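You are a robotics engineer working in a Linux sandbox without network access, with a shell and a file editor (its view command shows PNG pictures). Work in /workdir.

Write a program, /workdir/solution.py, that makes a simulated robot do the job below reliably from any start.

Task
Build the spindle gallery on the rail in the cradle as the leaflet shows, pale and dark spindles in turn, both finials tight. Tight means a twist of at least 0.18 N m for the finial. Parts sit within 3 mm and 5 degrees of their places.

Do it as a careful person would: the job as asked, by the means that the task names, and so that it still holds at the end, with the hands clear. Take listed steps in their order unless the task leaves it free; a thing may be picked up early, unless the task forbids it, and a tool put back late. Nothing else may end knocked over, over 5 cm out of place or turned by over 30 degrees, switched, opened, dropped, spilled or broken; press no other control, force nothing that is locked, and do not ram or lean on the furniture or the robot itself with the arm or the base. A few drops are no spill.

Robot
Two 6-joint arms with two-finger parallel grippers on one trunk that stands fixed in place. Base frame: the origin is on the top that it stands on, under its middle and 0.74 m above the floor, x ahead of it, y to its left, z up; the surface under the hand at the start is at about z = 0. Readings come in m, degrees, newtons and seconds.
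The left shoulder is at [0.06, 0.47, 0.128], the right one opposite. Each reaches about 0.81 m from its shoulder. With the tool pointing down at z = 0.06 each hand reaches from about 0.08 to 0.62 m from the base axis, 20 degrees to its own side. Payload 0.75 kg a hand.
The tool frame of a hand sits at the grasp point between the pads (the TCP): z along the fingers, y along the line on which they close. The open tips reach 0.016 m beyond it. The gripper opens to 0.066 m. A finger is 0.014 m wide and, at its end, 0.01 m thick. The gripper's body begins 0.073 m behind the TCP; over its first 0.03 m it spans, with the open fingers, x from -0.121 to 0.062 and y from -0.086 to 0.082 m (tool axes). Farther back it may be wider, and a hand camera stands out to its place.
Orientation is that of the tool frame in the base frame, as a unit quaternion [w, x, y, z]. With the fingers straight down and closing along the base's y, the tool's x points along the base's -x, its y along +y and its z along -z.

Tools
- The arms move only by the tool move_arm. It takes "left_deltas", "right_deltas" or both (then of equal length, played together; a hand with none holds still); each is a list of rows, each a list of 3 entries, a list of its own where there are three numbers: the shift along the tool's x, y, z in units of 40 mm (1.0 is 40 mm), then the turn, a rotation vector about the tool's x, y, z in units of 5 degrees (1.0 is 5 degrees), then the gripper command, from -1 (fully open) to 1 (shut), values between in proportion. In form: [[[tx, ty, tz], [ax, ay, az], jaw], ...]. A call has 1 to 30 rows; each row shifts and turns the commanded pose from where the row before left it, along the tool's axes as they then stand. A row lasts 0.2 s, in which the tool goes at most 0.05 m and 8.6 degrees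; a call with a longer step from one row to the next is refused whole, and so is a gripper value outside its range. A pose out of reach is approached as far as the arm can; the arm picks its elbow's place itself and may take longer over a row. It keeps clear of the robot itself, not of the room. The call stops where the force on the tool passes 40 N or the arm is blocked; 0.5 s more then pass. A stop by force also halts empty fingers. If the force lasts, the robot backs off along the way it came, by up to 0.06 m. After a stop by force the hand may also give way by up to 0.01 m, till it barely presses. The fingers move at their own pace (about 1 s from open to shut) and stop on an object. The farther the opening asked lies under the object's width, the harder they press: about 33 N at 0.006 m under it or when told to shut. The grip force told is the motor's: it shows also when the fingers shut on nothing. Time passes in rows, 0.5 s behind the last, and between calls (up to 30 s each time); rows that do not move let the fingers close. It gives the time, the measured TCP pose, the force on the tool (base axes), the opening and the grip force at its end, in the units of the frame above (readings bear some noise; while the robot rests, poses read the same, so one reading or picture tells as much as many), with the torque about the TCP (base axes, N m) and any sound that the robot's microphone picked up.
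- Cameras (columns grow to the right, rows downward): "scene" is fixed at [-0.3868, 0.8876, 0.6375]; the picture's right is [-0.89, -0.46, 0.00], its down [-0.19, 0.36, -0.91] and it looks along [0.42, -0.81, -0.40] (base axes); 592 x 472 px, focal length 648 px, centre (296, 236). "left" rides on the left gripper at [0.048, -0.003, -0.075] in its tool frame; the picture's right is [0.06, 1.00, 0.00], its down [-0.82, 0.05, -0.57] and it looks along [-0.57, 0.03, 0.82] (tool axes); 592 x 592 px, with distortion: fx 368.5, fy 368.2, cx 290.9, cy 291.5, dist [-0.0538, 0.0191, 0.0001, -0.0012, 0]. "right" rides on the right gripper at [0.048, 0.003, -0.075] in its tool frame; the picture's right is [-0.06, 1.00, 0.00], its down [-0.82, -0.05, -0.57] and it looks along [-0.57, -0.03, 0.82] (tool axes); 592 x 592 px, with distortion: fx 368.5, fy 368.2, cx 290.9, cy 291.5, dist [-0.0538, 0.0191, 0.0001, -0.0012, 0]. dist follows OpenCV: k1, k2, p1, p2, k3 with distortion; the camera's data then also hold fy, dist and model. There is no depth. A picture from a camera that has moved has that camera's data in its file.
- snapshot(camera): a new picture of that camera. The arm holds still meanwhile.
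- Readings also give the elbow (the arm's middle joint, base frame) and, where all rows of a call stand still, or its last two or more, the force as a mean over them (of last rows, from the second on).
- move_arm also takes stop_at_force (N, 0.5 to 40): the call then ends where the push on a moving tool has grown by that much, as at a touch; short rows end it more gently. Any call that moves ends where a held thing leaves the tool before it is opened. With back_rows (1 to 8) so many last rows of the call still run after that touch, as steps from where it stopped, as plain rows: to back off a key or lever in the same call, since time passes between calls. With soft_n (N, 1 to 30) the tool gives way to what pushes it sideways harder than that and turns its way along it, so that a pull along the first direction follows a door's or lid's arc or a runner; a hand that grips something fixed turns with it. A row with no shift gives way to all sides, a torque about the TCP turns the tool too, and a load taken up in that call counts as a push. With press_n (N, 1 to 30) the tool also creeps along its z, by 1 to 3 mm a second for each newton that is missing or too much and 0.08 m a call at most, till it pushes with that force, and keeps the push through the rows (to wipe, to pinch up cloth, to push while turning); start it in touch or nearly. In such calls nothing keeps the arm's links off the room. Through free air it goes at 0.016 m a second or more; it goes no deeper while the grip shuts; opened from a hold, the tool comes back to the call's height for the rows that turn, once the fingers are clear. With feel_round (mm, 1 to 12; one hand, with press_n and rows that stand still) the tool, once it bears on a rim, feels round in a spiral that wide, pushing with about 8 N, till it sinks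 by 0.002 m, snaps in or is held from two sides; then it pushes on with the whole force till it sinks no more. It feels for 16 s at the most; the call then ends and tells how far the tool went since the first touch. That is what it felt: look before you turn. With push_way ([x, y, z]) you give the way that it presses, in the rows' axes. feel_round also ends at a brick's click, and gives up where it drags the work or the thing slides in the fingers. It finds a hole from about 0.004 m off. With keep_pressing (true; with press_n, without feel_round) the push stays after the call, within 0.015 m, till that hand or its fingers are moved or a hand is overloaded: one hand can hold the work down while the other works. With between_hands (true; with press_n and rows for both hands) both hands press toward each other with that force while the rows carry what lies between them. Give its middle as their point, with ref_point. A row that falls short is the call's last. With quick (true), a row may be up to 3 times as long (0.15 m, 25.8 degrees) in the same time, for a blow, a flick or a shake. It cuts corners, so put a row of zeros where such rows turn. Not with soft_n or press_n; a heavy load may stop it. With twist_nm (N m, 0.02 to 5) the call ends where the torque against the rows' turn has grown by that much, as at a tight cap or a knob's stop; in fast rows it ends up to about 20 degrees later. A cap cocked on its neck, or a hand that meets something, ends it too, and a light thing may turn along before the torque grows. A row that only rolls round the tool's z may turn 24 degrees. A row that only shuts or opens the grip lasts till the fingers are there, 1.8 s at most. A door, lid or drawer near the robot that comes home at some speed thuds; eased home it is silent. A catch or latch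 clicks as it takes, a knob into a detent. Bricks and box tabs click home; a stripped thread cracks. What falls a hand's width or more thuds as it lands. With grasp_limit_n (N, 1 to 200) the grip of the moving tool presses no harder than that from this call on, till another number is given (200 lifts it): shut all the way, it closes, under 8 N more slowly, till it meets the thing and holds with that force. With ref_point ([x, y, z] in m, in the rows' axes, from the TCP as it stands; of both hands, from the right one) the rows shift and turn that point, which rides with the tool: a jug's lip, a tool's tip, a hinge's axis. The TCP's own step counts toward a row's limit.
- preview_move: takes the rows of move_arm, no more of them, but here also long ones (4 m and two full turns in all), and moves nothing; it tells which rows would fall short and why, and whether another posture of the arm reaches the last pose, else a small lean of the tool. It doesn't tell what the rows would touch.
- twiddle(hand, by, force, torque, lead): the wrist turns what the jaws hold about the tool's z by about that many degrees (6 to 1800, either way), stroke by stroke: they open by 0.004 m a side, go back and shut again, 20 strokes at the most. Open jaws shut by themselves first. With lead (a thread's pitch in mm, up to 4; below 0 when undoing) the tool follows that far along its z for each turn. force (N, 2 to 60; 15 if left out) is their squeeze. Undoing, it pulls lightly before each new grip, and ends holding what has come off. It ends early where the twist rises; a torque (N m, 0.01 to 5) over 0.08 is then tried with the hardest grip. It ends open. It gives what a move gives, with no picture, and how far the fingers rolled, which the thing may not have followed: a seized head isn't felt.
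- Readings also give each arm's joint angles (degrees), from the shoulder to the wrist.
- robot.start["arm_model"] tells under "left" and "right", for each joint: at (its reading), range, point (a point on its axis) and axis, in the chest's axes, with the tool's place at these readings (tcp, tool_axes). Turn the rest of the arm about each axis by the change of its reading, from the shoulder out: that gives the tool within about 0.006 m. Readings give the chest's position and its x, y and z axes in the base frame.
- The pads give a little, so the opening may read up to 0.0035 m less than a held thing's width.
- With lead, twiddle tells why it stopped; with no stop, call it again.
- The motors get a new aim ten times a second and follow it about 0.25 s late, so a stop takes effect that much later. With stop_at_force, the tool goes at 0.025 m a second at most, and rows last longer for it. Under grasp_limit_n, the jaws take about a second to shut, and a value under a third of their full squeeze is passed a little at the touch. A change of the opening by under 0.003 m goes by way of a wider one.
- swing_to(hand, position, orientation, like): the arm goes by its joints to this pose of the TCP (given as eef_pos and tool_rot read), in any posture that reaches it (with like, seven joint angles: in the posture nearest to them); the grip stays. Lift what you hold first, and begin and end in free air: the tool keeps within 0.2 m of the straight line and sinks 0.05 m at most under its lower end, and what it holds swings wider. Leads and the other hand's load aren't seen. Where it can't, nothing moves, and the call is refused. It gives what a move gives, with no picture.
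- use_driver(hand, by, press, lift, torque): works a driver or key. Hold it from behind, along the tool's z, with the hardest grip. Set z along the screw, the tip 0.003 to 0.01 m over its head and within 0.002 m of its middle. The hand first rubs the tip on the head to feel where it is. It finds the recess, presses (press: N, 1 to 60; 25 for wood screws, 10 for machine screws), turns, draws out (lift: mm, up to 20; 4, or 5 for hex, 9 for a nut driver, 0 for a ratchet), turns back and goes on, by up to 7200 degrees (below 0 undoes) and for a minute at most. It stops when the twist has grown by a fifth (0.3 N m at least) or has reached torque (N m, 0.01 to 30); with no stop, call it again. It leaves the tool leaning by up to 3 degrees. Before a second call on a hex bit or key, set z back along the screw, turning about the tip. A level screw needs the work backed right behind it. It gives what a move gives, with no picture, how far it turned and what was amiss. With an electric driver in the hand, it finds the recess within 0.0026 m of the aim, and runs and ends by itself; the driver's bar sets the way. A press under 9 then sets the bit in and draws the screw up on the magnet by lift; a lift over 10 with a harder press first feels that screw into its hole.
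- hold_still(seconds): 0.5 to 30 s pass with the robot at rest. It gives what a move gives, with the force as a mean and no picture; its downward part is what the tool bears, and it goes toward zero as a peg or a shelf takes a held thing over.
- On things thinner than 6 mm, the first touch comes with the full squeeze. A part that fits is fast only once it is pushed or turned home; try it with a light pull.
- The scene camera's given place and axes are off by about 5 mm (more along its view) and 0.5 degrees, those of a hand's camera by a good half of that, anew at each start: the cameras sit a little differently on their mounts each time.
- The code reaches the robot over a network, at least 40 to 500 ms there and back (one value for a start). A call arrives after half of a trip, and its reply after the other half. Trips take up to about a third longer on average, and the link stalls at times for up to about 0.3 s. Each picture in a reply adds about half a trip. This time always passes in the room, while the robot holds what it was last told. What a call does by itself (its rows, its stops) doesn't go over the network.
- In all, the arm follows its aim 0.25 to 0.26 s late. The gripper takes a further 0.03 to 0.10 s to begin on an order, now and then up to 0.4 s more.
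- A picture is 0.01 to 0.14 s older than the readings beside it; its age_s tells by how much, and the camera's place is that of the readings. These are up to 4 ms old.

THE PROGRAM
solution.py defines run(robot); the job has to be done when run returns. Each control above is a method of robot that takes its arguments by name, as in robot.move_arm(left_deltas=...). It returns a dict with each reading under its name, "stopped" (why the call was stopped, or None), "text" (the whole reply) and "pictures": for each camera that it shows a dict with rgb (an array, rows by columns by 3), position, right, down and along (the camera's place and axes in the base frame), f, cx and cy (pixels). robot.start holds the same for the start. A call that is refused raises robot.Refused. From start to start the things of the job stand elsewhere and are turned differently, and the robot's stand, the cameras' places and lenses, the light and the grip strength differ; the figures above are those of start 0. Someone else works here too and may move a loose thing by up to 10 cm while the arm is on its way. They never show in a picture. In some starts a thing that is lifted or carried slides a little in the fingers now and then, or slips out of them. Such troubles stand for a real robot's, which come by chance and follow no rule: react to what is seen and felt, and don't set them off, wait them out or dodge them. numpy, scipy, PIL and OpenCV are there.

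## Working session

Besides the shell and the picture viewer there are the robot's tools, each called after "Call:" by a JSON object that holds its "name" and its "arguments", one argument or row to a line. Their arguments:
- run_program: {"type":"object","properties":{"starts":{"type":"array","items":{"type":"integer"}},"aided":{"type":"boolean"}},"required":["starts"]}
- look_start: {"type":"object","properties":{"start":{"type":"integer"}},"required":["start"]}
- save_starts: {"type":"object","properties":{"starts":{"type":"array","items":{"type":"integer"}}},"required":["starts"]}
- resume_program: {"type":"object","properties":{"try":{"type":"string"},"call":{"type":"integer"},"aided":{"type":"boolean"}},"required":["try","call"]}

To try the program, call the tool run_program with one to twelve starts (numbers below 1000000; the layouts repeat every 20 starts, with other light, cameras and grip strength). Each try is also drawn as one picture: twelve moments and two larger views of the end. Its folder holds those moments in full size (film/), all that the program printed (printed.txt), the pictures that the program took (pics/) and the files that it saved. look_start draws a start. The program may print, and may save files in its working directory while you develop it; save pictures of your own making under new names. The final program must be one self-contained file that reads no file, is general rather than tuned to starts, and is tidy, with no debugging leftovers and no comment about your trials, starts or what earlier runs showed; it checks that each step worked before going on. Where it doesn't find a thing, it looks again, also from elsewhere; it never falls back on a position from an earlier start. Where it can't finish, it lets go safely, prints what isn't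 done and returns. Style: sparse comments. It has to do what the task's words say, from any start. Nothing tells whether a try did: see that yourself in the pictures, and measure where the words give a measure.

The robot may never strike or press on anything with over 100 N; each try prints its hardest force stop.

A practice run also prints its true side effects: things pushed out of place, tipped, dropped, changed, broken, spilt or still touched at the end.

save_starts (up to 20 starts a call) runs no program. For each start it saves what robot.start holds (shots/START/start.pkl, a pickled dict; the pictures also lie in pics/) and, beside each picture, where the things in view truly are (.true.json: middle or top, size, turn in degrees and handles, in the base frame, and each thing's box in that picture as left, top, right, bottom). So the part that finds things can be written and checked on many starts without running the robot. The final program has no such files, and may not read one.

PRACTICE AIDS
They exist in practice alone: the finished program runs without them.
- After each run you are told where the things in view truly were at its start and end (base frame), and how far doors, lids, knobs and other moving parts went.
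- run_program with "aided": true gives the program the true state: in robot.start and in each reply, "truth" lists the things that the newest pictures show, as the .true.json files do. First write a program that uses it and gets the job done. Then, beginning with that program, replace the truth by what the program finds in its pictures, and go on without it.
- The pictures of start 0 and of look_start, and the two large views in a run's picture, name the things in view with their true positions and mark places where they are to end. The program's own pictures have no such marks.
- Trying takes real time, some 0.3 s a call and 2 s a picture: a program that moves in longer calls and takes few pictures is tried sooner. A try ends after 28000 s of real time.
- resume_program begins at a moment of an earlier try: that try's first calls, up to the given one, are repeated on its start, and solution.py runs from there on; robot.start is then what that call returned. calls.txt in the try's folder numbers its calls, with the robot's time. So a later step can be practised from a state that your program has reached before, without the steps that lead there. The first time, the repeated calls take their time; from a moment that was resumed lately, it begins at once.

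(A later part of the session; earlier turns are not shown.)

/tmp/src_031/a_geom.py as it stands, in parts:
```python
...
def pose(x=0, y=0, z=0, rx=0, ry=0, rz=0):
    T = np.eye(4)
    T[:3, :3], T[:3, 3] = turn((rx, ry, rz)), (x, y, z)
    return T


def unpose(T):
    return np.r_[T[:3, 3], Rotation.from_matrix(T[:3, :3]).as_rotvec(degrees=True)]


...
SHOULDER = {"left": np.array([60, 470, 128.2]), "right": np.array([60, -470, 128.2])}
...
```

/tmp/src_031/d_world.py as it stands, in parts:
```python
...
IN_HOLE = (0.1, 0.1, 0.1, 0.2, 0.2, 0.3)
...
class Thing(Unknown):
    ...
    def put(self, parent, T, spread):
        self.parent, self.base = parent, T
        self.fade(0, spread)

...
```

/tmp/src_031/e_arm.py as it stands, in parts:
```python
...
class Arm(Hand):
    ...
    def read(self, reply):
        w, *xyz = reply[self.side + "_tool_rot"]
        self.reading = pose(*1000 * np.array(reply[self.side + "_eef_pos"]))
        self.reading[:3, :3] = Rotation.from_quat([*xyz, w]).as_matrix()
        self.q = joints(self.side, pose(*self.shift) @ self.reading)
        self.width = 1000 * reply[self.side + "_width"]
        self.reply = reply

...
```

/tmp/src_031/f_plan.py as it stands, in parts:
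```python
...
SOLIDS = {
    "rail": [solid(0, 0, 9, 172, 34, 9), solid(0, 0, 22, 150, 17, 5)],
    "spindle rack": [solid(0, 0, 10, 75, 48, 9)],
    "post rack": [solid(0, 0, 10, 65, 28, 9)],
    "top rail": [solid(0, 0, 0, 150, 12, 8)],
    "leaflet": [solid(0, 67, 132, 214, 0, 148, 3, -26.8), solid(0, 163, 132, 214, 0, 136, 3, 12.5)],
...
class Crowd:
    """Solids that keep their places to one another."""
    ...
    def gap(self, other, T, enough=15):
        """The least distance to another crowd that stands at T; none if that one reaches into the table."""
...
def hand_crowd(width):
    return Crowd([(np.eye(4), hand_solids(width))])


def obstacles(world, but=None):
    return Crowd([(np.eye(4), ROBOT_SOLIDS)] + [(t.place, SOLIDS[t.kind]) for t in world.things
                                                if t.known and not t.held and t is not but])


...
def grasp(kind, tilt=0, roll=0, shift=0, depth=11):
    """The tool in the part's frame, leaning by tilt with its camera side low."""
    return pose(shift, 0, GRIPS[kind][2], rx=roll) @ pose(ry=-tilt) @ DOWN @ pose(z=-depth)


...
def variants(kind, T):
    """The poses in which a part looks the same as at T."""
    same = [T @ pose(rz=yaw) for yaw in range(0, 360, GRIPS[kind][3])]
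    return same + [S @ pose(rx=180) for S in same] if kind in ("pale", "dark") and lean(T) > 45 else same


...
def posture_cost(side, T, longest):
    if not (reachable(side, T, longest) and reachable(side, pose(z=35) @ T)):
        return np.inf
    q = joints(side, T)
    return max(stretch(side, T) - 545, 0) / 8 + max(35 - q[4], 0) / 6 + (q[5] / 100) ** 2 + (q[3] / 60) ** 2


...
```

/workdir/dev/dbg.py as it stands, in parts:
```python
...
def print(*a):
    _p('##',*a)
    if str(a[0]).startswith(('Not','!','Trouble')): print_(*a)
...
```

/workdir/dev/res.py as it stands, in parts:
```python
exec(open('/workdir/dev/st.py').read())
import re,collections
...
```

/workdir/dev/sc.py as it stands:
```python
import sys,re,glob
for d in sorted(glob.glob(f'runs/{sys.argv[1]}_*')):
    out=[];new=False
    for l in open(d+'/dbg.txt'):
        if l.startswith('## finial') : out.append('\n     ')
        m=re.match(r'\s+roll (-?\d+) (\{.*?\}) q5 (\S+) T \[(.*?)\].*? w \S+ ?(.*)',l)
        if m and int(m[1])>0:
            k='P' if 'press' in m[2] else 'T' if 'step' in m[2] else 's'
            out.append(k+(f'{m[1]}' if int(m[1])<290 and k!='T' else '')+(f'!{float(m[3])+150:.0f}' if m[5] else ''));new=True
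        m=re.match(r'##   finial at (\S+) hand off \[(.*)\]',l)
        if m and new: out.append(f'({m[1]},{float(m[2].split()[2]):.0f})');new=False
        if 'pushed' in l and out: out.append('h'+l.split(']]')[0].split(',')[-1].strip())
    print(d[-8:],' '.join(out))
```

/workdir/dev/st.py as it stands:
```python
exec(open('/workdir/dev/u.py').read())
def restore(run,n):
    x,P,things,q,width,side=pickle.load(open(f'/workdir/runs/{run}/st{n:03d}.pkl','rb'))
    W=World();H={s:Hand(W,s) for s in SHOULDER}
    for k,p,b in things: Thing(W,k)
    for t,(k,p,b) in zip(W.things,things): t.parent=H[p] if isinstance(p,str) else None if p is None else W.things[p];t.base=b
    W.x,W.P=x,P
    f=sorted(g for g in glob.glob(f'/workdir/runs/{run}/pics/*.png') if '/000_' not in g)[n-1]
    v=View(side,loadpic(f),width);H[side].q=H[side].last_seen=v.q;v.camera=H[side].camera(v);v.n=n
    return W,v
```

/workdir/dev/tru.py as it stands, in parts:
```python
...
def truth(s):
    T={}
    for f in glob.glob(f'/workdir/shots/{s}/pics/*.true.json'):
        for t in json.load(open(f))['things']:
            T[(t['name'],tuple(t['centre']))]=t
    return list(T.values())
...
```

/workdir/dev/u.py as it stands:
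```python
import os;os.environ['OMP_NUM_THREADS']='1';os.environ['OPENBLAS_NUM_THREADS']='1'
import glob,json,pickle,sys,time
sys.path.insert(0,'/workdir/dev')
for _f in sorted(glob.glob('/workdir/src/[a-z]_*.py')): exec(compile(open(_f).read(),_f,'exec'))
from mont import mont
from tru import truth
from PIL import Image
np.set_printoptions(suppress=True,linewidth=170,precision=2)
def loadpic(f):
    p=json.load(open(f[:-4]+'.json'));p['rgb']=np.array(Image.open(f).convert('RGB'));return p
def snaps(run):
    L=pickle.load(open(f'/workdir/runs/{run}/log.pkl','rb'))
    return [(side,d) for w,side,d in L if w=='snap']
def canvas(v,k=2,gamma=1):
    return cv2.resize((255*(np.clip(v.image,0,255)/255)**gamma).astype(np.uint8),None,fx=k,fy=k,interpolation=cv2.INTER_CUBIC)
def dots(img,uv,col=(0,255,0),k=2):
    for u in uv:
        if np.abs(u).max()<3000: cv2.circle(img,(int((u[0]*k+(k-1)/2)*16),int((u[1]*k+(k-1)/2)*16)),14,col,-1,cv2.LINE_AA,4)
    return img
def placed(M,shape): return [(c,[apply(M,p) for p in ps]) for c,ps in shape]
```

Call:
{"name": "run_program", "arguments": {
  "starts": [195,176,177,180,181,182,184,185,190,193,194,206]
}}

```text
start 195: the program ran to its end; ended at 998 s after 568 calls; force stops 0; side effects: none; picture: runs/031_start195/film.png
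truly, at the start (base frame, m): top rail middle [0.129, -0.033, 0.008], turned -85.0 degrees; pale spindle middle [0.063, 0.29, 0.047], turned -56.0 degrees; dark spindle middle [0.103, 0.23, 0.047], turned -56.0 degrees; pale spindle middle [0.083, 0.26, 0.047], turned -56.0 degrees; dark spindle middle [0.123, 0.2, 0.047], turned -56.0 degrees; pale spindle middle [0.149, 0.261, 0.047], turned -56.0 degrees; dark spindle middle [0.109, 0.321, 0.047], turned -56.0 degrees; pale spindle middle [0.129, 0.291, 0.047], turned -56.0 degrees; corner post middle [0.19, -0.282, 0.054], turned -79.0 degrees; corner post middle [0.204, -0.351, 0.054], turned -79.0 degrees; finial middle [0.362, -0.04, 0.018], turned 172.0 degrees; finial middle [0.004, -0.304, 0.018], turned 172.0 degrees; leaflet middle [0.506, 0.074, 0.133], turned -91.0 degrees; bottom rail middle [0.24, -0.038, 0.018], turned -90.0 degrees; spindle rack middle [0.116, 0.261, 0.01], turned -56.0 degrees; post rack middle [0.197, -0.317, 0.01], turned -79.0 degrees
truly, at the end (base frame, m): top rail middle [0.24, -0.037, 0.091], turned -90.0 degrees; pale spindle middle [0.24, -0.127, 0.055], turned -58.0 degrees; dark spindle middle [0.24, -0.097, 0.055], turned -78.0 degrees; pale spindle middle [0.24, -0.067, 0.055], turned -85.0 degrees; dark spindle middle [0.24, 0.023, 0.055], turned -75.0 degrees; pale spindle middle [0.24, 0.053, 0.055], turned -90.0 degrees; dark spindle middle [0.24, -0.037, 0.055], turned -75.0 degrees; pale spindle middle [0.24, -0.007, 0.055], turned -75.0 degrees; corner post middle [0.24, -0.166, 0.062], turned -2.0 degrees; corner post middle [0.24, 0.091, 0.062], turned -2.0 degrees; finial middle [0.24, 0.091, 0.117], turned 123.0 degrees; finial middle [0.24, -0.166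, 0.117], turned 118.0 degrees; post rack middle [0.196, -0.318, 0.01], turned -79.0 degrees; spindle rack middle [0.116, 0.268, 0.01], turned -56.0 degrees; guide disc middle [0.31, -0.768, 0.006], turned -90.0 degrees
real 1407 cpu 177 looks 185

start 176: the program ran to its end; ended at 1064 s after 525 calls; force stops 0; side effects: none; picture: runs/031_start176/film.png
truly, at the start (base frame, m): top rail middle [0.337, -0.048, 0.008], turned -99.0 degrees; pale spindle middle [0.124, 0.237, 0.047], turned -56.0 degrees; dark spindle middle [0.163, 0.177, 0.047], turned -56.0 degrees; pale spindle middle [0.143, 0.207, 0.047], turned -56.0 degrees; dark spindle middle [0.183, 0.147, 0.047], turned -56.0 degrees; pale spindle middle [0.21, 0.208, 0.047], turned -56.0 degrees; dark spindle middle [0.17, 0.268, 0.047], turned -56.0 degrees; pale spindle middle [0.19, 0.238, 0.047], turned -56.0 degrees; corner post middle [0.192, -0.375, 0.054], turned -91.0 degrees; corner post middle [0.191, -0.445, 0.054], turned -91.0 degrees; finial middle [0.121, -0.109, 0.018], turned 131.0 degrees; finial middle [0.133, -0.308, 0.018], turned 36.0 degrees; leaflet middle [0.499, -0.151, 0.133], turned -92.0 degrees; bottom rail middle [0.24, -0.088, 0.018], turned -90.0 degrees; spindle rack middle [0.177, 0.208, 0.01], turned -56.0 degrees; post rack middle [0.191, -0.41, 0.01], turned -91.0 degrees
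truly, at the end (base frame, m): top rail middle [0.24, -0.087, 0.091], turned -90.0 degrees; pale spindle middle [0.24, -0.178, 0.055], turned -87.0 degrees; dark spindle middle [0.24, -0.088, 0.055], turned -76.0 degrees; pale spindle middle [0.24, -0.118, 0.055], turned -89.0 degrees; dark spindle middle [0.24, -0.148, 0.055], turned -58.0 degrees; pale spindle middle [0.24, 0.002, 0.055], turned -90.0 degrees; dark spindle middle [0.24, -0.027, 0.055], turned -90.0 degrees; pale spindle middle [0.24, -0.058, 0.055], turned -60.0 degrees; corner post middle [0.24, 0.041, 0.062], turned -2.0 degrees; corner post middle [0.24, -0.216, 0.062], turned -2.0 degrees; finial middle [0.24, 0.041, 0.117], turned -170.0 degrees; finial middle [0.24, -0.216, 0.117], turned 3.0 degrees; post rack middle [0.189, -0.411, 0.01], turned -92.0 degrees; spindle rack middle [0.175, 0.211, 0.01], turned -57.0 degrees; leaflet middle [0.499, -0.151, 0.133], turned -92.0 degrees; guide disc middle [0.31, -0.818, 0.006], turned -90.0 degrees
! shifted 15 post held 0.9 [-0.2  0.2 -2.   0.8  0.1  0.2]
! shifted 26 post held 0.95 [ 0.1  0.1 -2.2  0.3  0.5  0.1]
! shifted 31 post held 0.87 [ 0.5 -0.   0.3 -0.2 -1.3 -0. ]
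Trouble: the finial is not where it was
real 1410 cpu 176 looks 183

start 177: the program ran to its end; ended at 868 s after 521 calls; force stops 0; side effects: none; picture: runs/031_start177/film.png
truly, at the start (base frame, m): top rail middle [0.4, 0.009, 0.008], turned -85.0 degrees; pale spindle middle [0.331, 0.389, 0.047], turned -89.0 degrees; dark spindle middle [0.333, 0.317, 0.047], turned -89.0 degrees; pale spindle middle [0.332, 0.353, 0.047], turned -89.0 degrees; dark spindle middle [0.333, 0.281, 0.047], turned -89.0 degrees; pale spindle middle [0.389, 0.318, 0.047], turned -89.0 degrees; dark spindle middle [0.387, 0.39, 0.047], turned -89.0 degrees; pale spindle middle [0.388, 0.354, 0.047], turned -89.0 degrees; corner post middle [0.39, -0.207, 0.054], turned -94.0 degrees; corner post middle [0.385, -0.277, 0.054], turned -94.0 degrees; finial middle [0.2, -0.025, 0.018], turned 28.0 degrees; bottom rail middle [0.29, 0.012, 0.018], turned -90.0 degrees; leaflet middle [0.549, -0.065, 0.133], turned -87.0 degrees; post rack middle [0.388, -0.242, 0.01], turned -94.0 degrees; spindle rack middle [0.36, 0.335, 0.01], turned -89.0 degrees
truly, at the end (base frame, m): top rail middle [0.291, 0.012, 0.091], turned -90.0 degrees; pale spindle middle [0.29, -0.077, 0.055], turned -105.0 degrees; dark spindle middle [0.29, 0.072, 0.055], turned -147.0 degrees; pale spindle middle [0.29, 0.042, 0.055], turned -59.0 degrees; dark spindle middle [0.29, 0.013, 0.055], turned -89.0 degrees; pale spindle middle [0.29, -0.017, 0.055], turned -76.0 degrees; dark spindle middle [0.29, -0.047, 0.055], turned -166.0 degrees; pale spindle middle [0.29, 0.103, 0.055], turned -90.0 degrees; corner post middle [0.29, 0.14, 0.062], turned -2.0 degrees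; corner post middle [0.29, -0.115, 0.062], turned -2.0 degrees; finial middle [0.29, 0.14, 0.117], turned 85.0 degrees; finial middle [0.291, -0.115, 0.117], turned -73.0 degrees; spindle rack middle [0.358, 0.337, 0.01], turned -88.0 degrees; post rack middle [0.387, -0.243, 0.01], turned -95.0 degrees; guide disc middle [0.36, -0.718, 0.006], turned -90.0 degrees; rubber drum middle [0.36, -0.818, 0.025], turned -90.0 degrees
! shifted 24 post held 0.8 [0.2 0.1 0.3 0.2 1.4 0.9]
! shifted 25 post  0.96 [ 0.4 -0.1 -0.4 -0.   1.9  0. ]
! retry top rail 19 [[1.9, 1.1, 17.6], [1.7, 1.0, 26.1]]
! retry top rail 19 [[1.1, 0.8, 15.3], [0.9, 0.3, 26.1]]
! shifted 178 finial  0.73 [-0.2  0.9 -0.7  0.5  0.1  0. ]
! shifted 181 finial  0.74 [-0.1  0.3  0.1  0.6  0.1  0. ]
real 1401 cpu 197 looks 194

start 180: the program ran to its end; ended at 829 s after 514 calls; force stops 0; side effects: none; picture: runs/031_start180/film.png
truly, at the start (base frame, m): top rail middle [0.324, -0.176, 0.008], turned -102.0 degrees; pale spindle middle [0.158, 0.212, 0.047], turned -65.0 degrees; dark spindle middle [0.188, 0.147, 0.047], turned -65.0 degrees; pale spindle middle [0.173, 0.18, 0.047], turned -65.0 degrees; dark spindle middle [0.203, 0.114, 0.047], turned -65.0 degrees; pale spindle middle [0.239, 0.17, 0.047], turned -65.0 degrees; dark spindle middle [0.209, 0.236, 0.047], turned -65.0 degrees; pale spindle middle [0.224, 0.203, 0.047], turned -65.0 degrees; corner post middle [0.218, -0.329, 0.054], turned -125.0 degrees; corner post middle [0.177, -0.386, 0.054], turned -125.0 degrees; finial middle [0.057, -0.258, 0.018], turned 67.0 degrees; finial middle [0.124, -0.104, 0.018], turned -138.0 degrees; leaflet middle [0.512, -0.12, 0.133], turned -90.0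 degrees; bottom rail middle [0.24, -0.088, 0.018], turned -90.0 degrees; spindle rack middle [0.206, 0.175, 0.01], turned -65.0 degrees; post rack middle [0.197, -0.357, 0.01], turned -125.0 degrees
truly, at the end (base frame, m): top rail middle [0.24, -0.088, 0.091], turned -90.0 degrees; pale spindle middle [0.24, -0.178, 0.055], turned -123.0 degrees; dark spindle middle [0.24, -0.088, 0.055], turned -90.0 degrees; pale spindle middle [0.24, -0.118, 0.055], turned -104.0 degrees; dark spindle middle [0.24, -0.148, 0.055], turned -58.0 degrees; pale spindle middle [0.24, 0.002, 0.055], turned -90.0 degrees; dark spindle middle [0.24, -0.028, 0.055], turned -104.0 degrees; pale spindle middle [0.24, -0.058, 0.055], turned -89.0 degrees; corner post middle [0.24, 0.04, 0.062], turned -92.0 degrees; corner post middle [0.24, -0.215, 0.062], turned -92.0 degrees; finial middle [0.24, -0.215, 0.117], turned 34.0 degrees; finial middle [0.24, 0.04, 0.117], turned -133.0 degrees; post rack middle [0.197, -0.359, 0.01], turned -127.0 degrees; spindle rack middle [0.206, 0.178, 0.01], turned -65.0 degrees; leaflet middle [0.512, -0.12, 0.133], turned -90.0 degrees
real 1279 cpu 177 looks 185

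start 181: the program ran to its end; ended at 619 s after 321 calls; force stops 0; side effects: none; picture: runs/031_start181/film.png
truly, at the start (base frame, m): top rail middle [0.319, -0.037, 0.008], turned -91.0 degrees; pale spindle middle [0.202, 0.267, 0.047], turned -57.0 degrees; dark spindle middle [0.242, 0.207, 0.047], turned -57.0 degrees; pale spindle middle [0.222, 0.237, 0.047], turned -57.0 degrees; dark spindle middle [0.261, 0.177, 0.047], turned -57.0 degrees; pale spindle middle [0.289, 0.238, 0.047], turned -57.0 degrees; dark spindle middle [0.249, 0.298, 0.047], turned -57.0 degrees; pale spindle middle [0.269, 0.268, 0.047], turned -57.0 degrees; corner post middle [0.266, -0.328, 0.054], turned -94.0 degrees; corner post middle [0.261, -0.397, 0.054], turned -94.0 degrees; finial middle [0.352, -0.261, 0.018], turned -21.0 degrees; finial middle [0.38, -0.338, 0.018], turned 8.0 degrees; leaflet middle [0.492, -0.085, 0.133], turned -92.0 degrees; bottom rail middle [0.24, -0.088, 0.018], turned -90.0 degrees; spindle rack middle [0.255, 0.237, 0.01], turned -57.0 degrees; post rack middle [0.263, -0.363, 0.01], turned -94.0 degrees
truly, at the end (base frame, m): top rail middle [0.37, -0.016, 0.008], turned -94.0 degrees; pale spindle middle [0.24, -0.178, 0.055], turned -105.0 degrees; dark spindle middle [0.24, -0.088, 0.055], turned -90.0 degrees; pale spindle middle [0.24, -0.118, 0.055], turned -105.0 degrees; dark spindle middle [0.24, -0.028, 0.055], turned -90.0 degrees; pale spindle middle [0.24, 0.002, 0.055], turned -90.0 degrees; dark spindle middle [0.24, -0.148, 0.055], turned -135.0 degrees; pale spindle middle [0.24, -0.058, 0.055], turned -90.0 degrees; corner post middle [0.24, -0.216, 0.062], turned 0.0 degrees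; corner post middle [0.24, 0.04, 0.062], turned 0.0 degrees; finial middle [0.352, -0.261, 0.018], turned -21.0 degrees; finial middle [0.38, -0.338, 0.018], turned 8.0 degrees; post rack middle [0.261, -0.363, 0.01], turned -95.0 degrees; spindle rack middle [0.252, 0.241, 0.01], turned -58.0 degrees; guide disc middle [0.31, -0.818, 0.006], turned -90.0 degrees
! shifted 61 pale  0.88 [ 0.2 -0.1  0.9  0.3 -2.2 -0. ]
Trouble: the top rail is not where it was
Trouble: there is no way to bring the top rail to its seat
Trouble: there is no way to bring the top rail to its seat
Trouble: there is no way to bring the top rail to its seat
Trouble: there is no way to bring the top rail to its seat
Trouble: there is no way to bring the top rail to its seat
Trouble: there is no way to bring the top rail to its seat
Not done: top rail
Not done: finial
Not done: finial
real 968 cpu 165 looks 121

start 182: the program ran to its end; ended at 880 s after 546 calls; force stops 0; side effects: none; picture: runs/031_start182/film.png
truly, at the start (base frame, m): top rail middle [0.458, -0.118, 0.008], turned -85.0 degrees; pale spindle middle [0.266, 0.274, 0.047], turned -122.0 degrees; dark spindle middle [0.228, 0.213, 0.047], turned -122.0 degrees; pale spindle middle [0.247, 0.244, 0.047], turned -122.0 degrees; dark spindle middle [0.209, 0.183, 0.047], turned -122.0 degrees; pale spindle middle [0.275, 0.184, 0.047], turned -122.0 degrees; dark spindle middle [0.314, 0.244, 0.047], turned -122.0 degrees; pale spindle middle [0.294, 0.214, 0.047], turned -122.0 degrees; corner post middle [0.406, -0.37, 0.054], turned -117.0 degrees; corner post middle [0.374, -0.432, 0.054], turned -117.0 degrees; finial middle [0.221, -0.45, 0.018], turned 32.0 degrees; finial middle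 [0.168, -0.274, 0.018], turned 161.0 degrees; bottom rail middle [0.34, -0.088, 0.018], turned -90.0 degrees; spindle rack middle [0.261, 0.214, 0.01], turned -122.0 degrees; leaflet middle [0.603, -0.117, 0.133], turned -91.0 degrees; post rack middle [0.39, -0.401, 0.01], turned -117.0 degrees
truly, at the end (base frame, m): top rail middle [0.34, -0.087, 0.091], turned -90.0 degrees; pale spindle middle [0.34, -0.117, 0.055], turned -75.0 degrees; dark spindle middle [0.34, -0.027, 0.055], turned -149.0 degrees; pale spindle middle [0.34, -0.057, 0.055], turned -90.0 degrees; dark spindle middle [0.34, -0.147, 0.055], turned 122.0 degrees; pale spindle middle [0.34, -0.177, 0.055], turned 90.0 degrees; dark spindle middle [0.34, -0.087, 0.055], turned -134.0 degrees; pale spindle middle [0.34, 0.003, 0.055], turned -90.0 degrees; corner post middle [0.34, -0.215, 0.062], turned -92.0 degrees; corner post middle [0.34, 0.04, 0.062], turned -2.0 degrees; finial middle [0.341, -0.215, 0.117], turned 46.0 degrees; finial middle [0.34, 0.04, 0.117], turned 141.0 degrees; post rack middle [0.39, -0.401, 0.01], turned -117.0 degrees; spindle rack middle [0.257, 0.217, 0.01], turned -122.0 degrees
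! shifted 183 finial  0.75 [-1.   0.8 -0.7  0.4  0.5 -0. ]
! shifted 185 finial  0.76 [-0.6  0.5  0.1  0.4  0.5 -0. ]
real 1424 cpu 201 looks 199

start 184: the program ran to its end; ended at 809 s after 553 calls; force stops 0; side effects: none; picture: runs/031_start184/film.png
truly, at the start (base frame, m): top rail middle [0.389, -0.061, 0.008], turned -92.0 degrees; pale spindle middle [0.204, 0.305, 0.047], turned -51.0 degrees; dark spindle middle [0.249, 0.249, 0.047], turned -51.0 degrees; pale spindle middle [0.226, 0.277, 0.047], turned -51.0 degrees; dark spindle middle [0.271, 0.221, 0.047], turned -51.0 degrees; pale spindle middle [0.292, 0.284, 0.047], turned -51.0 degrees; dark spindle middle [0.247, 0.34, 0.047], turned -51.0 degrees; pale spindle middle [0.27, 0.312, 0.047], turned -51.0 degrees; corner post middle [0.2, -0.299, 0.054], turned -59.0 degrees; corner post middle [0.236, -0.359, 0.054], turned -59.0 degrees; finial middle [0.181, -0.166, 0.018], turned 109.0 degrees; finial middle [0.428, -0.401, 0.018], turned -25.0 degrees; bottom rail middle [0.29, -0.038, 0.018], turned -90.0 degrees; leaflet middle [0.539, -0.035, 0.133], turned -94.0 degrees; spindle rack middle [0.259, 0.28, 0.01], turned -51.0 degrees; post rack middle [0.218, -0.329, 0.01], turned -59.0 degrees
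truly, at the end (base frame, m): top rail middle [0.291, -0.038, 0.091], turned -90.0 degrees; pale spindle middle [0.29, -0.128, 0.055], turned -103.0 degrees; dark spindle middle [0.29, 0.022, 0.055], turned -90.0 degrees; pale spindle middle [0.29, -0.068, 0.055], turned -75.0 degrees; dark spindle middle [0.29, -0.038, 0.055], turned -90.0 degrees; pale spindle middle [0.29, 0.052, 0.055], turned -90.0 degrees; dark spindle middle [0.29, -0.098, 0.055], turned -104.0 degrees; pale spindle middle [0.29, -0.008, 0.055], turned -60.0 degrees; corner post middle [0.291, -0.165, 0.062], turned -2.0 degrees; corner post middle [0.29, 0.09, 0.062], turned -2.0 degrees; finial middle [0.291, 0.09, 0.117], turned 57.0 degrees; post rack middle [0.217, -0.33, 0.01], turned -59.0 degrees; spindle rack middle [0.257, 0.282, 0.01], turned -52.0 degrees; guide disc middle [0.36, -0.768, 0.006], turned -90.0 degrees
! retry top rail 19 [[-2.9, -0.6, 29.2], [-3.0, -0.8, 26.0]]
real 1314 cpu 184 looks 197

start 185: the program ran to its end; ended at 1094 s after 542 calls; force stops 0; side effects: none; picture: runs/031_start185/film.png
truly, at the start (base frame, m): top rail middle [0.435, -0.24, 0.008], turned -101.0 degrees; pale spindle middle [0.369, 0.213, 0.047], turned -67.0 degrees; dark spindle middle [0.397, 0.147, 0.047], turned -67.0 degrees; pale spindle middle [0.383, 0.18, 0.047], turned -67.0 degrees; dark spindle middle [0.411, 0.114, 0.047], turned -67.0 degrees; pale spindle middle [0.448, 0.169, 0.047], turned -67.0 degrees; dark spindle middle [0.42, 0.235, 0.047], turned -67.0 degrees; pale spindle middle [0.434, 0.202, 0.047], turned -67.0 degrees; corner post middle [0.289, -0.364, 0.054], turned -70.0 degrees; corner post middle [0.313, -0.43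, 0.054], turned -70.0 degrees; finial middle [0.154, -0.25, 0.018], turned -112.0 degrees; finial middle [0.165, -0.103, 0.018], turned -31.0 degrees; spindle rack middle [0.415, 0.175, 0.01], turned -67.0 degrees; bottom rail middle [0.34, -0.088, 0.018], turned -90.0 degrees; leaflet middle [0.608, -0.106, 0.133], turned -92.0 degrees; post rack middle [0.301, -0.397, 0.01], turned -70.0 degrees
truly, at the end (base frame, m): top rail middle [0.34, -0.088, 0.091], turned -90.0 degrees; pale spindle middle [0.34, -0.178, 0.055], turned -59.0 degrees; dark spindle middle [0.34, -0.088, 0.055], turned -90.0 degrees; pale spindle middle [0.34, -0.118, 0.055], turned -75.0 degrees; dark spindle middle [0.34, -0.028, 0.055], turned -104.0 degrees; pale spindle middle [0.34, -0.058, 0.055], turned -75.0 degrees; dark spindle middle [0.34, -0.148, 0.055], turned -127.0 degrees; pale spindle middle [0.34, 0.002, 0.055], turned -90.0 degrees; corner post middle [0.34, 0.04, 0.062], turned -2.0 degrees; corner post middle [0.34, -0.216, 0.062], turned -92.0 degrees; finial middle [0.34, -0.216, 0.117], turned -148.0 degrees; finial middle [0.34, 0.04, 0.117], turned -78.0 degrees; post rack middle [0.301, -0.396, 0.01], turned -70.0 degrees; spindle rack middle [0.41, 0.177, 0.01], turned -66.0 degrees
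! shifted 18 post held 0.82 [-0.9  0.1  0.4  0.3  4.3  0.2]
! retry post -4 [[-4.1, 1.5, 11.5]]
! shifted 33 post held 0.77 [-0.7  0.   0.5  0.1  2.9  0.1]
! shifted 183 finial  0.69 [-0.8  0.4 -0.7  0.3  0.4 -0. ]
real 1571 cpu 204 looks 199

start 190: the program ran to its end; ended at 1202 s after 589 calls; force stops 0; side effects: none; picture: runs/031_start190/film.png
truly, at the start (base frame, m): top rail middle [0.444, 0.064, 0.008], turned 91.0 degrees; pale spindle middle [0.323, 0.252, 0.047], turned -85.0 degrees; dark spindle middle [0.329, 0.181, 0.047], turned -85.0 degrees; pale spindle middle [0.326, 0.216, 0.047], turned -85.0 degrees; dark spindle middle [0.332, 0.145, 0.047], turned -85.0 degrees; pale spindle middle [0.385, 0.186, 0.047], turned -85.0 degrees; dark spindle middle [0.378, 0.257, 0.047], turned -85.0 degrees; pale spindle middle [0.382, 0.221, 0.047], turned -85.0 degrees; corner post middle [0.341, -0.375, 0.054], turned -106.0 degrees; corner post middle [0.321, -0.442, 0.054], turned -106.0 degrees; finial middle [0.242, -0.081, 0.018], turned -104.0 degrees; finial middle [0.173, -0.188, 0.018], turned 144.0 degrees; bottom rail middle [0.34, -0.088, 0.018], turned -90.0 degrees; spindle rack middle [0.355, 0.201, 0.01], turned -85.0 degrees; leaflet middle [0.589, -0.114, 0.133], turned -90.0 degrees; post rack middle [0.331, -0.409, 0.01], turned -106.0 degrees
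truly, at the end (base frame, m): top rail middle [0.34, -0.088, 0.091], turned 90.0 degrees; pale spindle middle [0.34, -0.178, 0.055], turned -77.0 degrees; dark spindle middle [0.34, -0.088, 0.055], turned -90.0 degrees; pale spindle middle [0.34, -0.118, 0.055], turned -75.0 degrees; dark spindle middle [0.34, -0.028, 0.055], turned -123.0 degrees; pale spindle middle [0.34, -0.058, 0.055], turned 105.0 degrees; dark spindle middle [0.34, -0.148, 0.055], turned -134.0 degrees; pale spindle middle [0.34, 0.002, 0.055], turned -117.0 degrees; corner post middle [0.341, -0.215, 0.062], turned -92.0 degrees; corner post middle [0.34, 0.04, 0.062], turned -2.0 degrees; finial middle [0.341, -0.215, 0.117], turned 167.0 degrees; finial middle [0.34, 0.04, 0.117], turned 114.0 degrees; post rack middle [0.329, -0.409, 0.01], turned -106.0 degrees; spindle rack middle [0.353, 0.202, 0.01], turned -86.0 degrees
! shifted 15 post held 0.94 [ 0.9 -0.1 -1.  -0.4  3.8  0.2]
! retry post -4 [[2.0, -5.1, 13.4]]
! retry pale -4 [[9.6, -0.5, 9.6]]
! shifted 206 finial  0.78 [-0.2  0.9 -0.7  0.5  0.1 -0. ]
! shifted 208 finial  0.73 [-0.1  0.6 -0.6  0.5  0.1 -0. ]
real 1676 cpu 211 looks 221

start 193: the program ran to its end; ended at 771 s after 512 calls; force stops 0; side effects: none; picture: runs/031_start193/film.png
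truly, at the start (base frame, m): top rail middle [0.38, -0.009, 0.008], turned -90.0 degrees; pale spindle middle [0.129, 0.278, 0.047], turned -78.0 degrees; dark spindle middle [0.144, 0.208, 0.047], turned -78.0 degrees; pale spindle middle [0.137, 0.243, 0.047], turned -78.0 degrees; dark spindle middle [0.152, 0.173, 0.047], turned -78.0 degrees; pale spindle middle [0.199, 0.22, 0.047], turned -78.0 degrees; dark spindle middle [0.184, 0.29, 0.047], turned -78.0 degrees; pale spindle middle [0.192, 0.255, 0.047], turned -78.0 degrees; corner post middle [0.373, -0.292, 0.054], turned -108.0 degrees; corner post middle [0.352, -0.358, 0.054], turned -108.0 degrees; finial middle [0.097, -0.097, 0.018], turned -143.0 degrees; bottom rail middle [0.29, -0.038, 0.018], turned -90.0 degrees; spindle rack middle [0.168, 0.231, 0.01], turned -78.0 degrees; leaflet middle [0.546, -0.014, 0.133], turned -85.0 degrees; post rack middle [0.362, -0.325, 0.01], turned -108.0 degrees
truly, at the end (base frame, m): top rail middle [0.291, -0.038, 0.091], turned -90.0 degrees; pale spindle middle [0.291, -0.127, 0.055], turned -105.0 degrees; dark spindle middle [0.29, 0.023, 0.055], turned -90.0 degrees; pale spindle middle [0.29, -0.067, 0.055], turned -75.0 degrees; dark spindle middle [0.29, -0.037, 0.055], turned -90.0 degrees; pale spindle middle [0.29, 0.052, 0.055], turned -149.0 degrees; dark spindle middle [0.29, -0.097, 0.055], turned -90.0 degrees; pale spindle middle [0.29, -0.007, 0.055], turned -31.0 degrees; corner post middle [0.291, -0.165, 0.062], turned -92.0 degrees; corner post middle [0.29, 0.09, 0.062], turned -2.0 degrees; finial middle [0.291, -0.165, 0.117], turned 33.0 degrees; finial middle [0.29, 0.09, 0.117], turned -174.0 degrees; post rack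 middle [0.361, -0.325, 0.01], turned -107.0 degrees; spindle rack middle [0.163, 0.237, 0.01], turned -77.0 degrees; guide disc middle [0.36, -0.768, 0.006], turned -90.0 degrees
! shifted 57 pale held 0.71 [-0.  -0.9 -0.1 -1.5  0.4  0. ]
real 1187 cpu 159 looks 177

start 194: the program ran to its end; ended at 1002 s after 595 calls; force stops 0; side effects: none; picture: runs/031_start194/film.png
truly, at the start (base frame, m): top rail middle [0.212, 0.305, 0.008], turned 85.0 degrees; pale spindle middle [0.055, 0.21, 0.047], turned -98.0 degrees; dark spindle middle [0.046, 0.139, 0.047], turned -98.0 degrees; pale spindle middle [0.05, 0.175, 0.047], turned -98.0 degrees; dark spindle middle [0.041, 0.103, 0.047], turned -98.0 degrees; pale spindle middle [0.101, 0.131, 0.047], turned -98.0 degrees; dark spindle middle [0.111, 0.203, 0.047], turned -98.0 degrees; pale spindle middle [0.106, 0.167, 0.047], turned -98.0 degrees; corner post middle [0.173, -0.298, 0.054], turned -93.0 degrees; corner post middle [0.17, -0.368, 0.054], turned -93.0 degrees; finial middle [0.031, -0.331, 0.018], turned 98.0 degrees; finial middle [0.367, -0.249, 0.018], turned -62.0 degrees; leaflet middle [0.456, 0.006, 0.133], turned -92.0 degrees; bottom rail middle [0.19, -0.038, 0.018], turned -90.0 degrees; spindle rack middle [0.076, 0.153, 0.01], turned -98.0 degrees; post rack middle [0.171, -0.333, 0.01], turned -93.0 degrees
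truly, at the end (base frame, m): top rail middle [0.19, -0.038, 0.091], turned 90.0 degrees; pale spindle middle [0.19, -0.128, 0.055], turned -103.0 degrees; dark spindle middle [0.19, -0.038, 0.055], turned -120.0 degrees; pale spindle middle [0.19, -0.068, 0.055], turned -89.0 degrees; dark spindle middle [0.19, 0.022, 0.055], turned 135.0 degrees; pale spindle middle [0.19, 0.053, 0.055], turned -146.0 degrees; dark spindle middle [0.19, -0.098, 0.055], turned -104.0 degrees; pale spindle middle [0.19, -0.008, 0.055], turned -70.0 degrees; corner post middle [0.19, 0.091, 0.062], turned -92.0 degrees; corner post middle [0.19, -0.166, 0.062], turned -92.0 degrees; finial middle [0.19, 0.091, 0.117], turned 79.0 degrees; finial middle [0.19, -0.166, 0.117], turned -94.0 degrees; post rack middle [0.17, -0.336, 0.01], turned -93.0 degrees; guide disc middle [0.26, -0.768, 0.006], turned -90.0 degrees
real 1490 cpu 199 looks 197

start 206: the program ran to its end; ended at 987 s after 600 calls; force stops 0; side effects: none; picture: runs/031_start206/film.png
truly, at the start (base frame, m): top rail middle [0.292, -0.083, 0.008], turned -106.0 degrees; pale spindle middle [0.06, 0.341, 0.047], turned -98.0 degrees; dark spindle middle [0.05, 0.269, 0.047], turned -98.0 degrees; pale spindle middle [0.055, 0.305, 0.047], turned -98.0 degrees; dark spindle middle [0.045, 0.234, 0.047], turned -98.0 degrees; pale spindle middle [0.105, 0.262, 0.047], turned -98.0 degrees; dark spindle middle [0.115, 0.333, 0.047], turned -98.0 degrees; pale spindle middle [0.11, 0.297, 0.047], turned -98.0 degrees; corner post middle [0.181, -0.276, 0.054], turned -85.0 degrees; corner post middle [0.186, -0.346, 0.054], turned -85.0 degrees; finial middle [0.019, -0.287,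 0.018], turned 35.0 degrees; finial middle [0.284, -0.466, 0.018], turned 27.0 degrees; leaflet middle [0.462, -0.062, 0.133], turned -89.0 degrees; bottom rail middle [0.19, -0.038, 0.018], turned -90.0 degrees; spindle rack middle [0.08, 0.283, 0.01], turned -98.0 degrees; post rack middle [0.184, -0.311, 0.01], turned -85.0 degrees
truly, at the end (base frame, m): top rail middle [0.19, -0.038, 0.091], turned -90.0 degrees; pale spindle middle [0.19, 0.053, 0.055], turned -105.0 degrees; dark spindle middle [0.19, -0.098, 0.055], turned -90.0 degrees; pale spindle middle [0.19, -0.067, 0.055], turned -90.0 degrees; dark spindle middle [0.19, 0.023, 0.055], turned -90.0 degrees; pale spindle middle [0.19, -0.127, 0.055], turned -89.0 degrees; dark spindle middle [0.19, -0.037, 0.055], turned -121.0 degrees; pale spindle middle [0.19, -0.007, 0.055], turned -75.0 degrees; corner post middle [0.19, 0.091, 0.062], turned -92.0 degrees; corner post middle [0.19, -0.165, 0.062], turned -2.0 degrees; finial middle [0.19, -0.165, 0.117], turned 12.0 degrees; finial middle [0.19, 0.091, 0.117], turned 102.0 degrees; post rack middle [0.182, -0.312, 0.01], turned -85.0 degrees; spindle rack middle [0.081, 0.285, 0.01], turned -97.0 degrees; guide disc middle [0.26, -0.768, 0.006], turned -90.0 degrees
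real 1463 cpu 193 looks 190
```

```bash
cd /workdir; python dev/sc.py 031 2>&1 | grep -A3 "start184" | cut -c1-300; grep "^locate" runs/031_start181/dbg.txt | cut -c1-100; cat > /tmp/t7.py <<'EOF'
exec(open('/workdir/dev/st.py').read())
W,v=restore('031_start181',121)
top=next(t for t in W.things if t.kind=='top rail');rail=W.things[0];leaf=W.things[1]
print('leaflet',unpose(leaf.place).round(1),'true',[(t['centre'],t['yaw']) for t in truth(1) if t['name']=='leaflet'])
top.put(None,pose(370,-16,8,rz=-94),IN_HOLE)
room=obstacles(W,but=top)
print('gap',room.gap(Crowd([(top.place,SOLIDS['top rail'])]),pose(z=2),60))
for w in (42,34,30):
  for roll in (0,5,10,15,20):
    o=[]
    for shift in (-120,-80,-40,0,40,80,120):
        best=(-9,)
        for tilt in (0,10,20,30):
          for V in variants('top rail',top.place):
            for r in (roll,-roll):
              for side in SHOULDER:
                s=shift if V[1,0]<0 else -shift
                T=V@grasp('top rail',tilt,r,s)
                if posture_cost(side,T,582)<np.inf:
                    best=max(best,(round(min(room.gap(hand_crowd(w),pose(z=z)@T) for z in (0,12,25,45)),1),side[0],tilt))
        o.append('%s'%' '.join(map(str,best)))
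    print(w,roll,' | '.join(o))
EOF
python /tmp/t7.py
```

```text
start184 
      
      h4.0 P119 (3.9,3) s (3.46,2) s (2.88,0) s (1.93,3) s (1.41,2) s (0.86,3) s (-0.38,2) s!262 (-1.13,1) T!26 
      h3.6 P186 (4.15,3) s (3.39,2) s (2.47,3) s (1.53,2) s (0.68,3) s (-0.15,3) s (-0.99,3) s!177 (-1.67,2) T!24
locate rail True [235.9 -91.2  -0. ] -91.5
locate leaflet True [392.5 -82.5   0. ] -92.0
locate post rack True [ 260.  -360.6    0. ] 86.0
locate spindle rack True [248.4 237.3  -0. ] -57.0
locate top rail True [313.  -34.8   8. ] 89.4
locate finial True [ 375.3 -336.7   18. ] -5.0
locate finial True [ 346.1 -259.    18. ] 3.2
locate top rail True [366.5 -17.3   8. ] 85.9
locate top rail False
locate top rail True [366.6 -17.5   8. ] 85.8
locate top rail False
locate top rail True [366.5 -17.2   8. ] 85.8
locate top rail False
locate top rail True [366.4 -17.1   8. ] 85.9
locate top rail False
locate top rail True [366.4 -17.2   8. ] 85.9
locate top rail True [366.5 -17.1   8. ] 85.9
leaflet [392.5 -82.5   0.   -0.   -0.  -92. ] true [([0.492, -0.085, 0.133], -92.0)]
gap 5.160998153074324
42 0 -4.8 r 30 | -4.6 l 0 | -4.4 r 10 | -4.7 r 30 | -4.8 l 20 | -4.7 r 30 | -3.8 r 0
42 5 -2.5 l 20 | -2.0 r 20 | -0.8 r 20 | 0 r 20 | 0 r 20 | 0 r 20 | 0 r 20
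42 10 -1.4 l 0 | -0.2 l 0 | 0 r 20 | 0 r 30 | 0 r 30 | 0 r 30 | 0 r 30
42 15 -0.2 l 0 | 0 r 10 | 0 r 30 | 0 r 30 | 0 r 30 | 0 r 30 | 0 r 30
42 20 0 l 10 | 0 r 30 | 0 r 30 | 0 r 30 | 0 r 30 | 0 r 20 | 0 r 20
34 0 -4.8 r 30 | -4.6 l 0 | -4.4 r 10 | -4.7 r 30 | -4.8 l 20 | -4.7 r 30 | -3.8 r 0
34 5 -0.2 l 20 | -1.8 r 20 | -0.6 r 20 | 0 r 20 | 0.5 r 0 | 1.8 r 0 | 3.0 r 0
34 10 0 r 20 | 0 r 20 | 0 r 30 | 0 r 30 | 0 r 30 | 0 r 30 | 0 r 30
34 15 0 r 30 | 0 r 30 | 0 r 30 | 0 r 30 | 0 r 30 | 0 r 30 | 0 r 30
34 20 0 r 30 | 0 r 30 | 0 r 30 | 0 r 30 | 0 r 30 | 0 r 20 | 0 r 20
30 0 -4.8 r 30 | -4.6 l 0 | -4.4 r 10 | -4.7 r 30 | -4.8 l 20 | -4.7 r 30 | -3.8 r 0
30 5 0 l 30 | -1.5 l 0 | -0.3 l 0 | 1.0 r 0 | 2.2 r 0 | 3.5 r 0 | 4.7 r 0
30 10 0 r 20 | 0 r 20 | 0.4 r 0 | 1.7 r 0 | 2.9 r 0 | 4.2 r 0 | 5.4 r 0
30 15 0 r 30 | 0 r 30 | 0 r 30 | 0 r 30 | 0 r 30 | 0 r 30 | 0 r 30
30 20 0 r 30 | 0 r 30 | 0 r 30 | 0 r 30 | 0 r 30 | 0 r 20 | 0 r 20
```

```bash
cd /workdir; python - <<'EOF'
import cv2,glob,numpy as np
f=sorted(glob.glob('runs/031_start181/pics/*.png'));a=cv2.imread(f[-1])[::-1,::-1];b=cv2.imread(f[-3])[::-1,::-1]
g=sorted(glob.glob('runs/031_start184/pics/*.png'));c=cv2.imread(g[-1])[::-1,::-1]
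cv2.imwrite('/tmp/a.png',cv2.resize(np.hstack([a,b,c]),None,fx=.8,fy=.8));print(f[-1],f[-3],g[-1])
EOF
```

```text
runs/031_start181/pics/361_right.png runs/031_start181/pics/353_left.png runs/031_start184/pics/597_right.png
```

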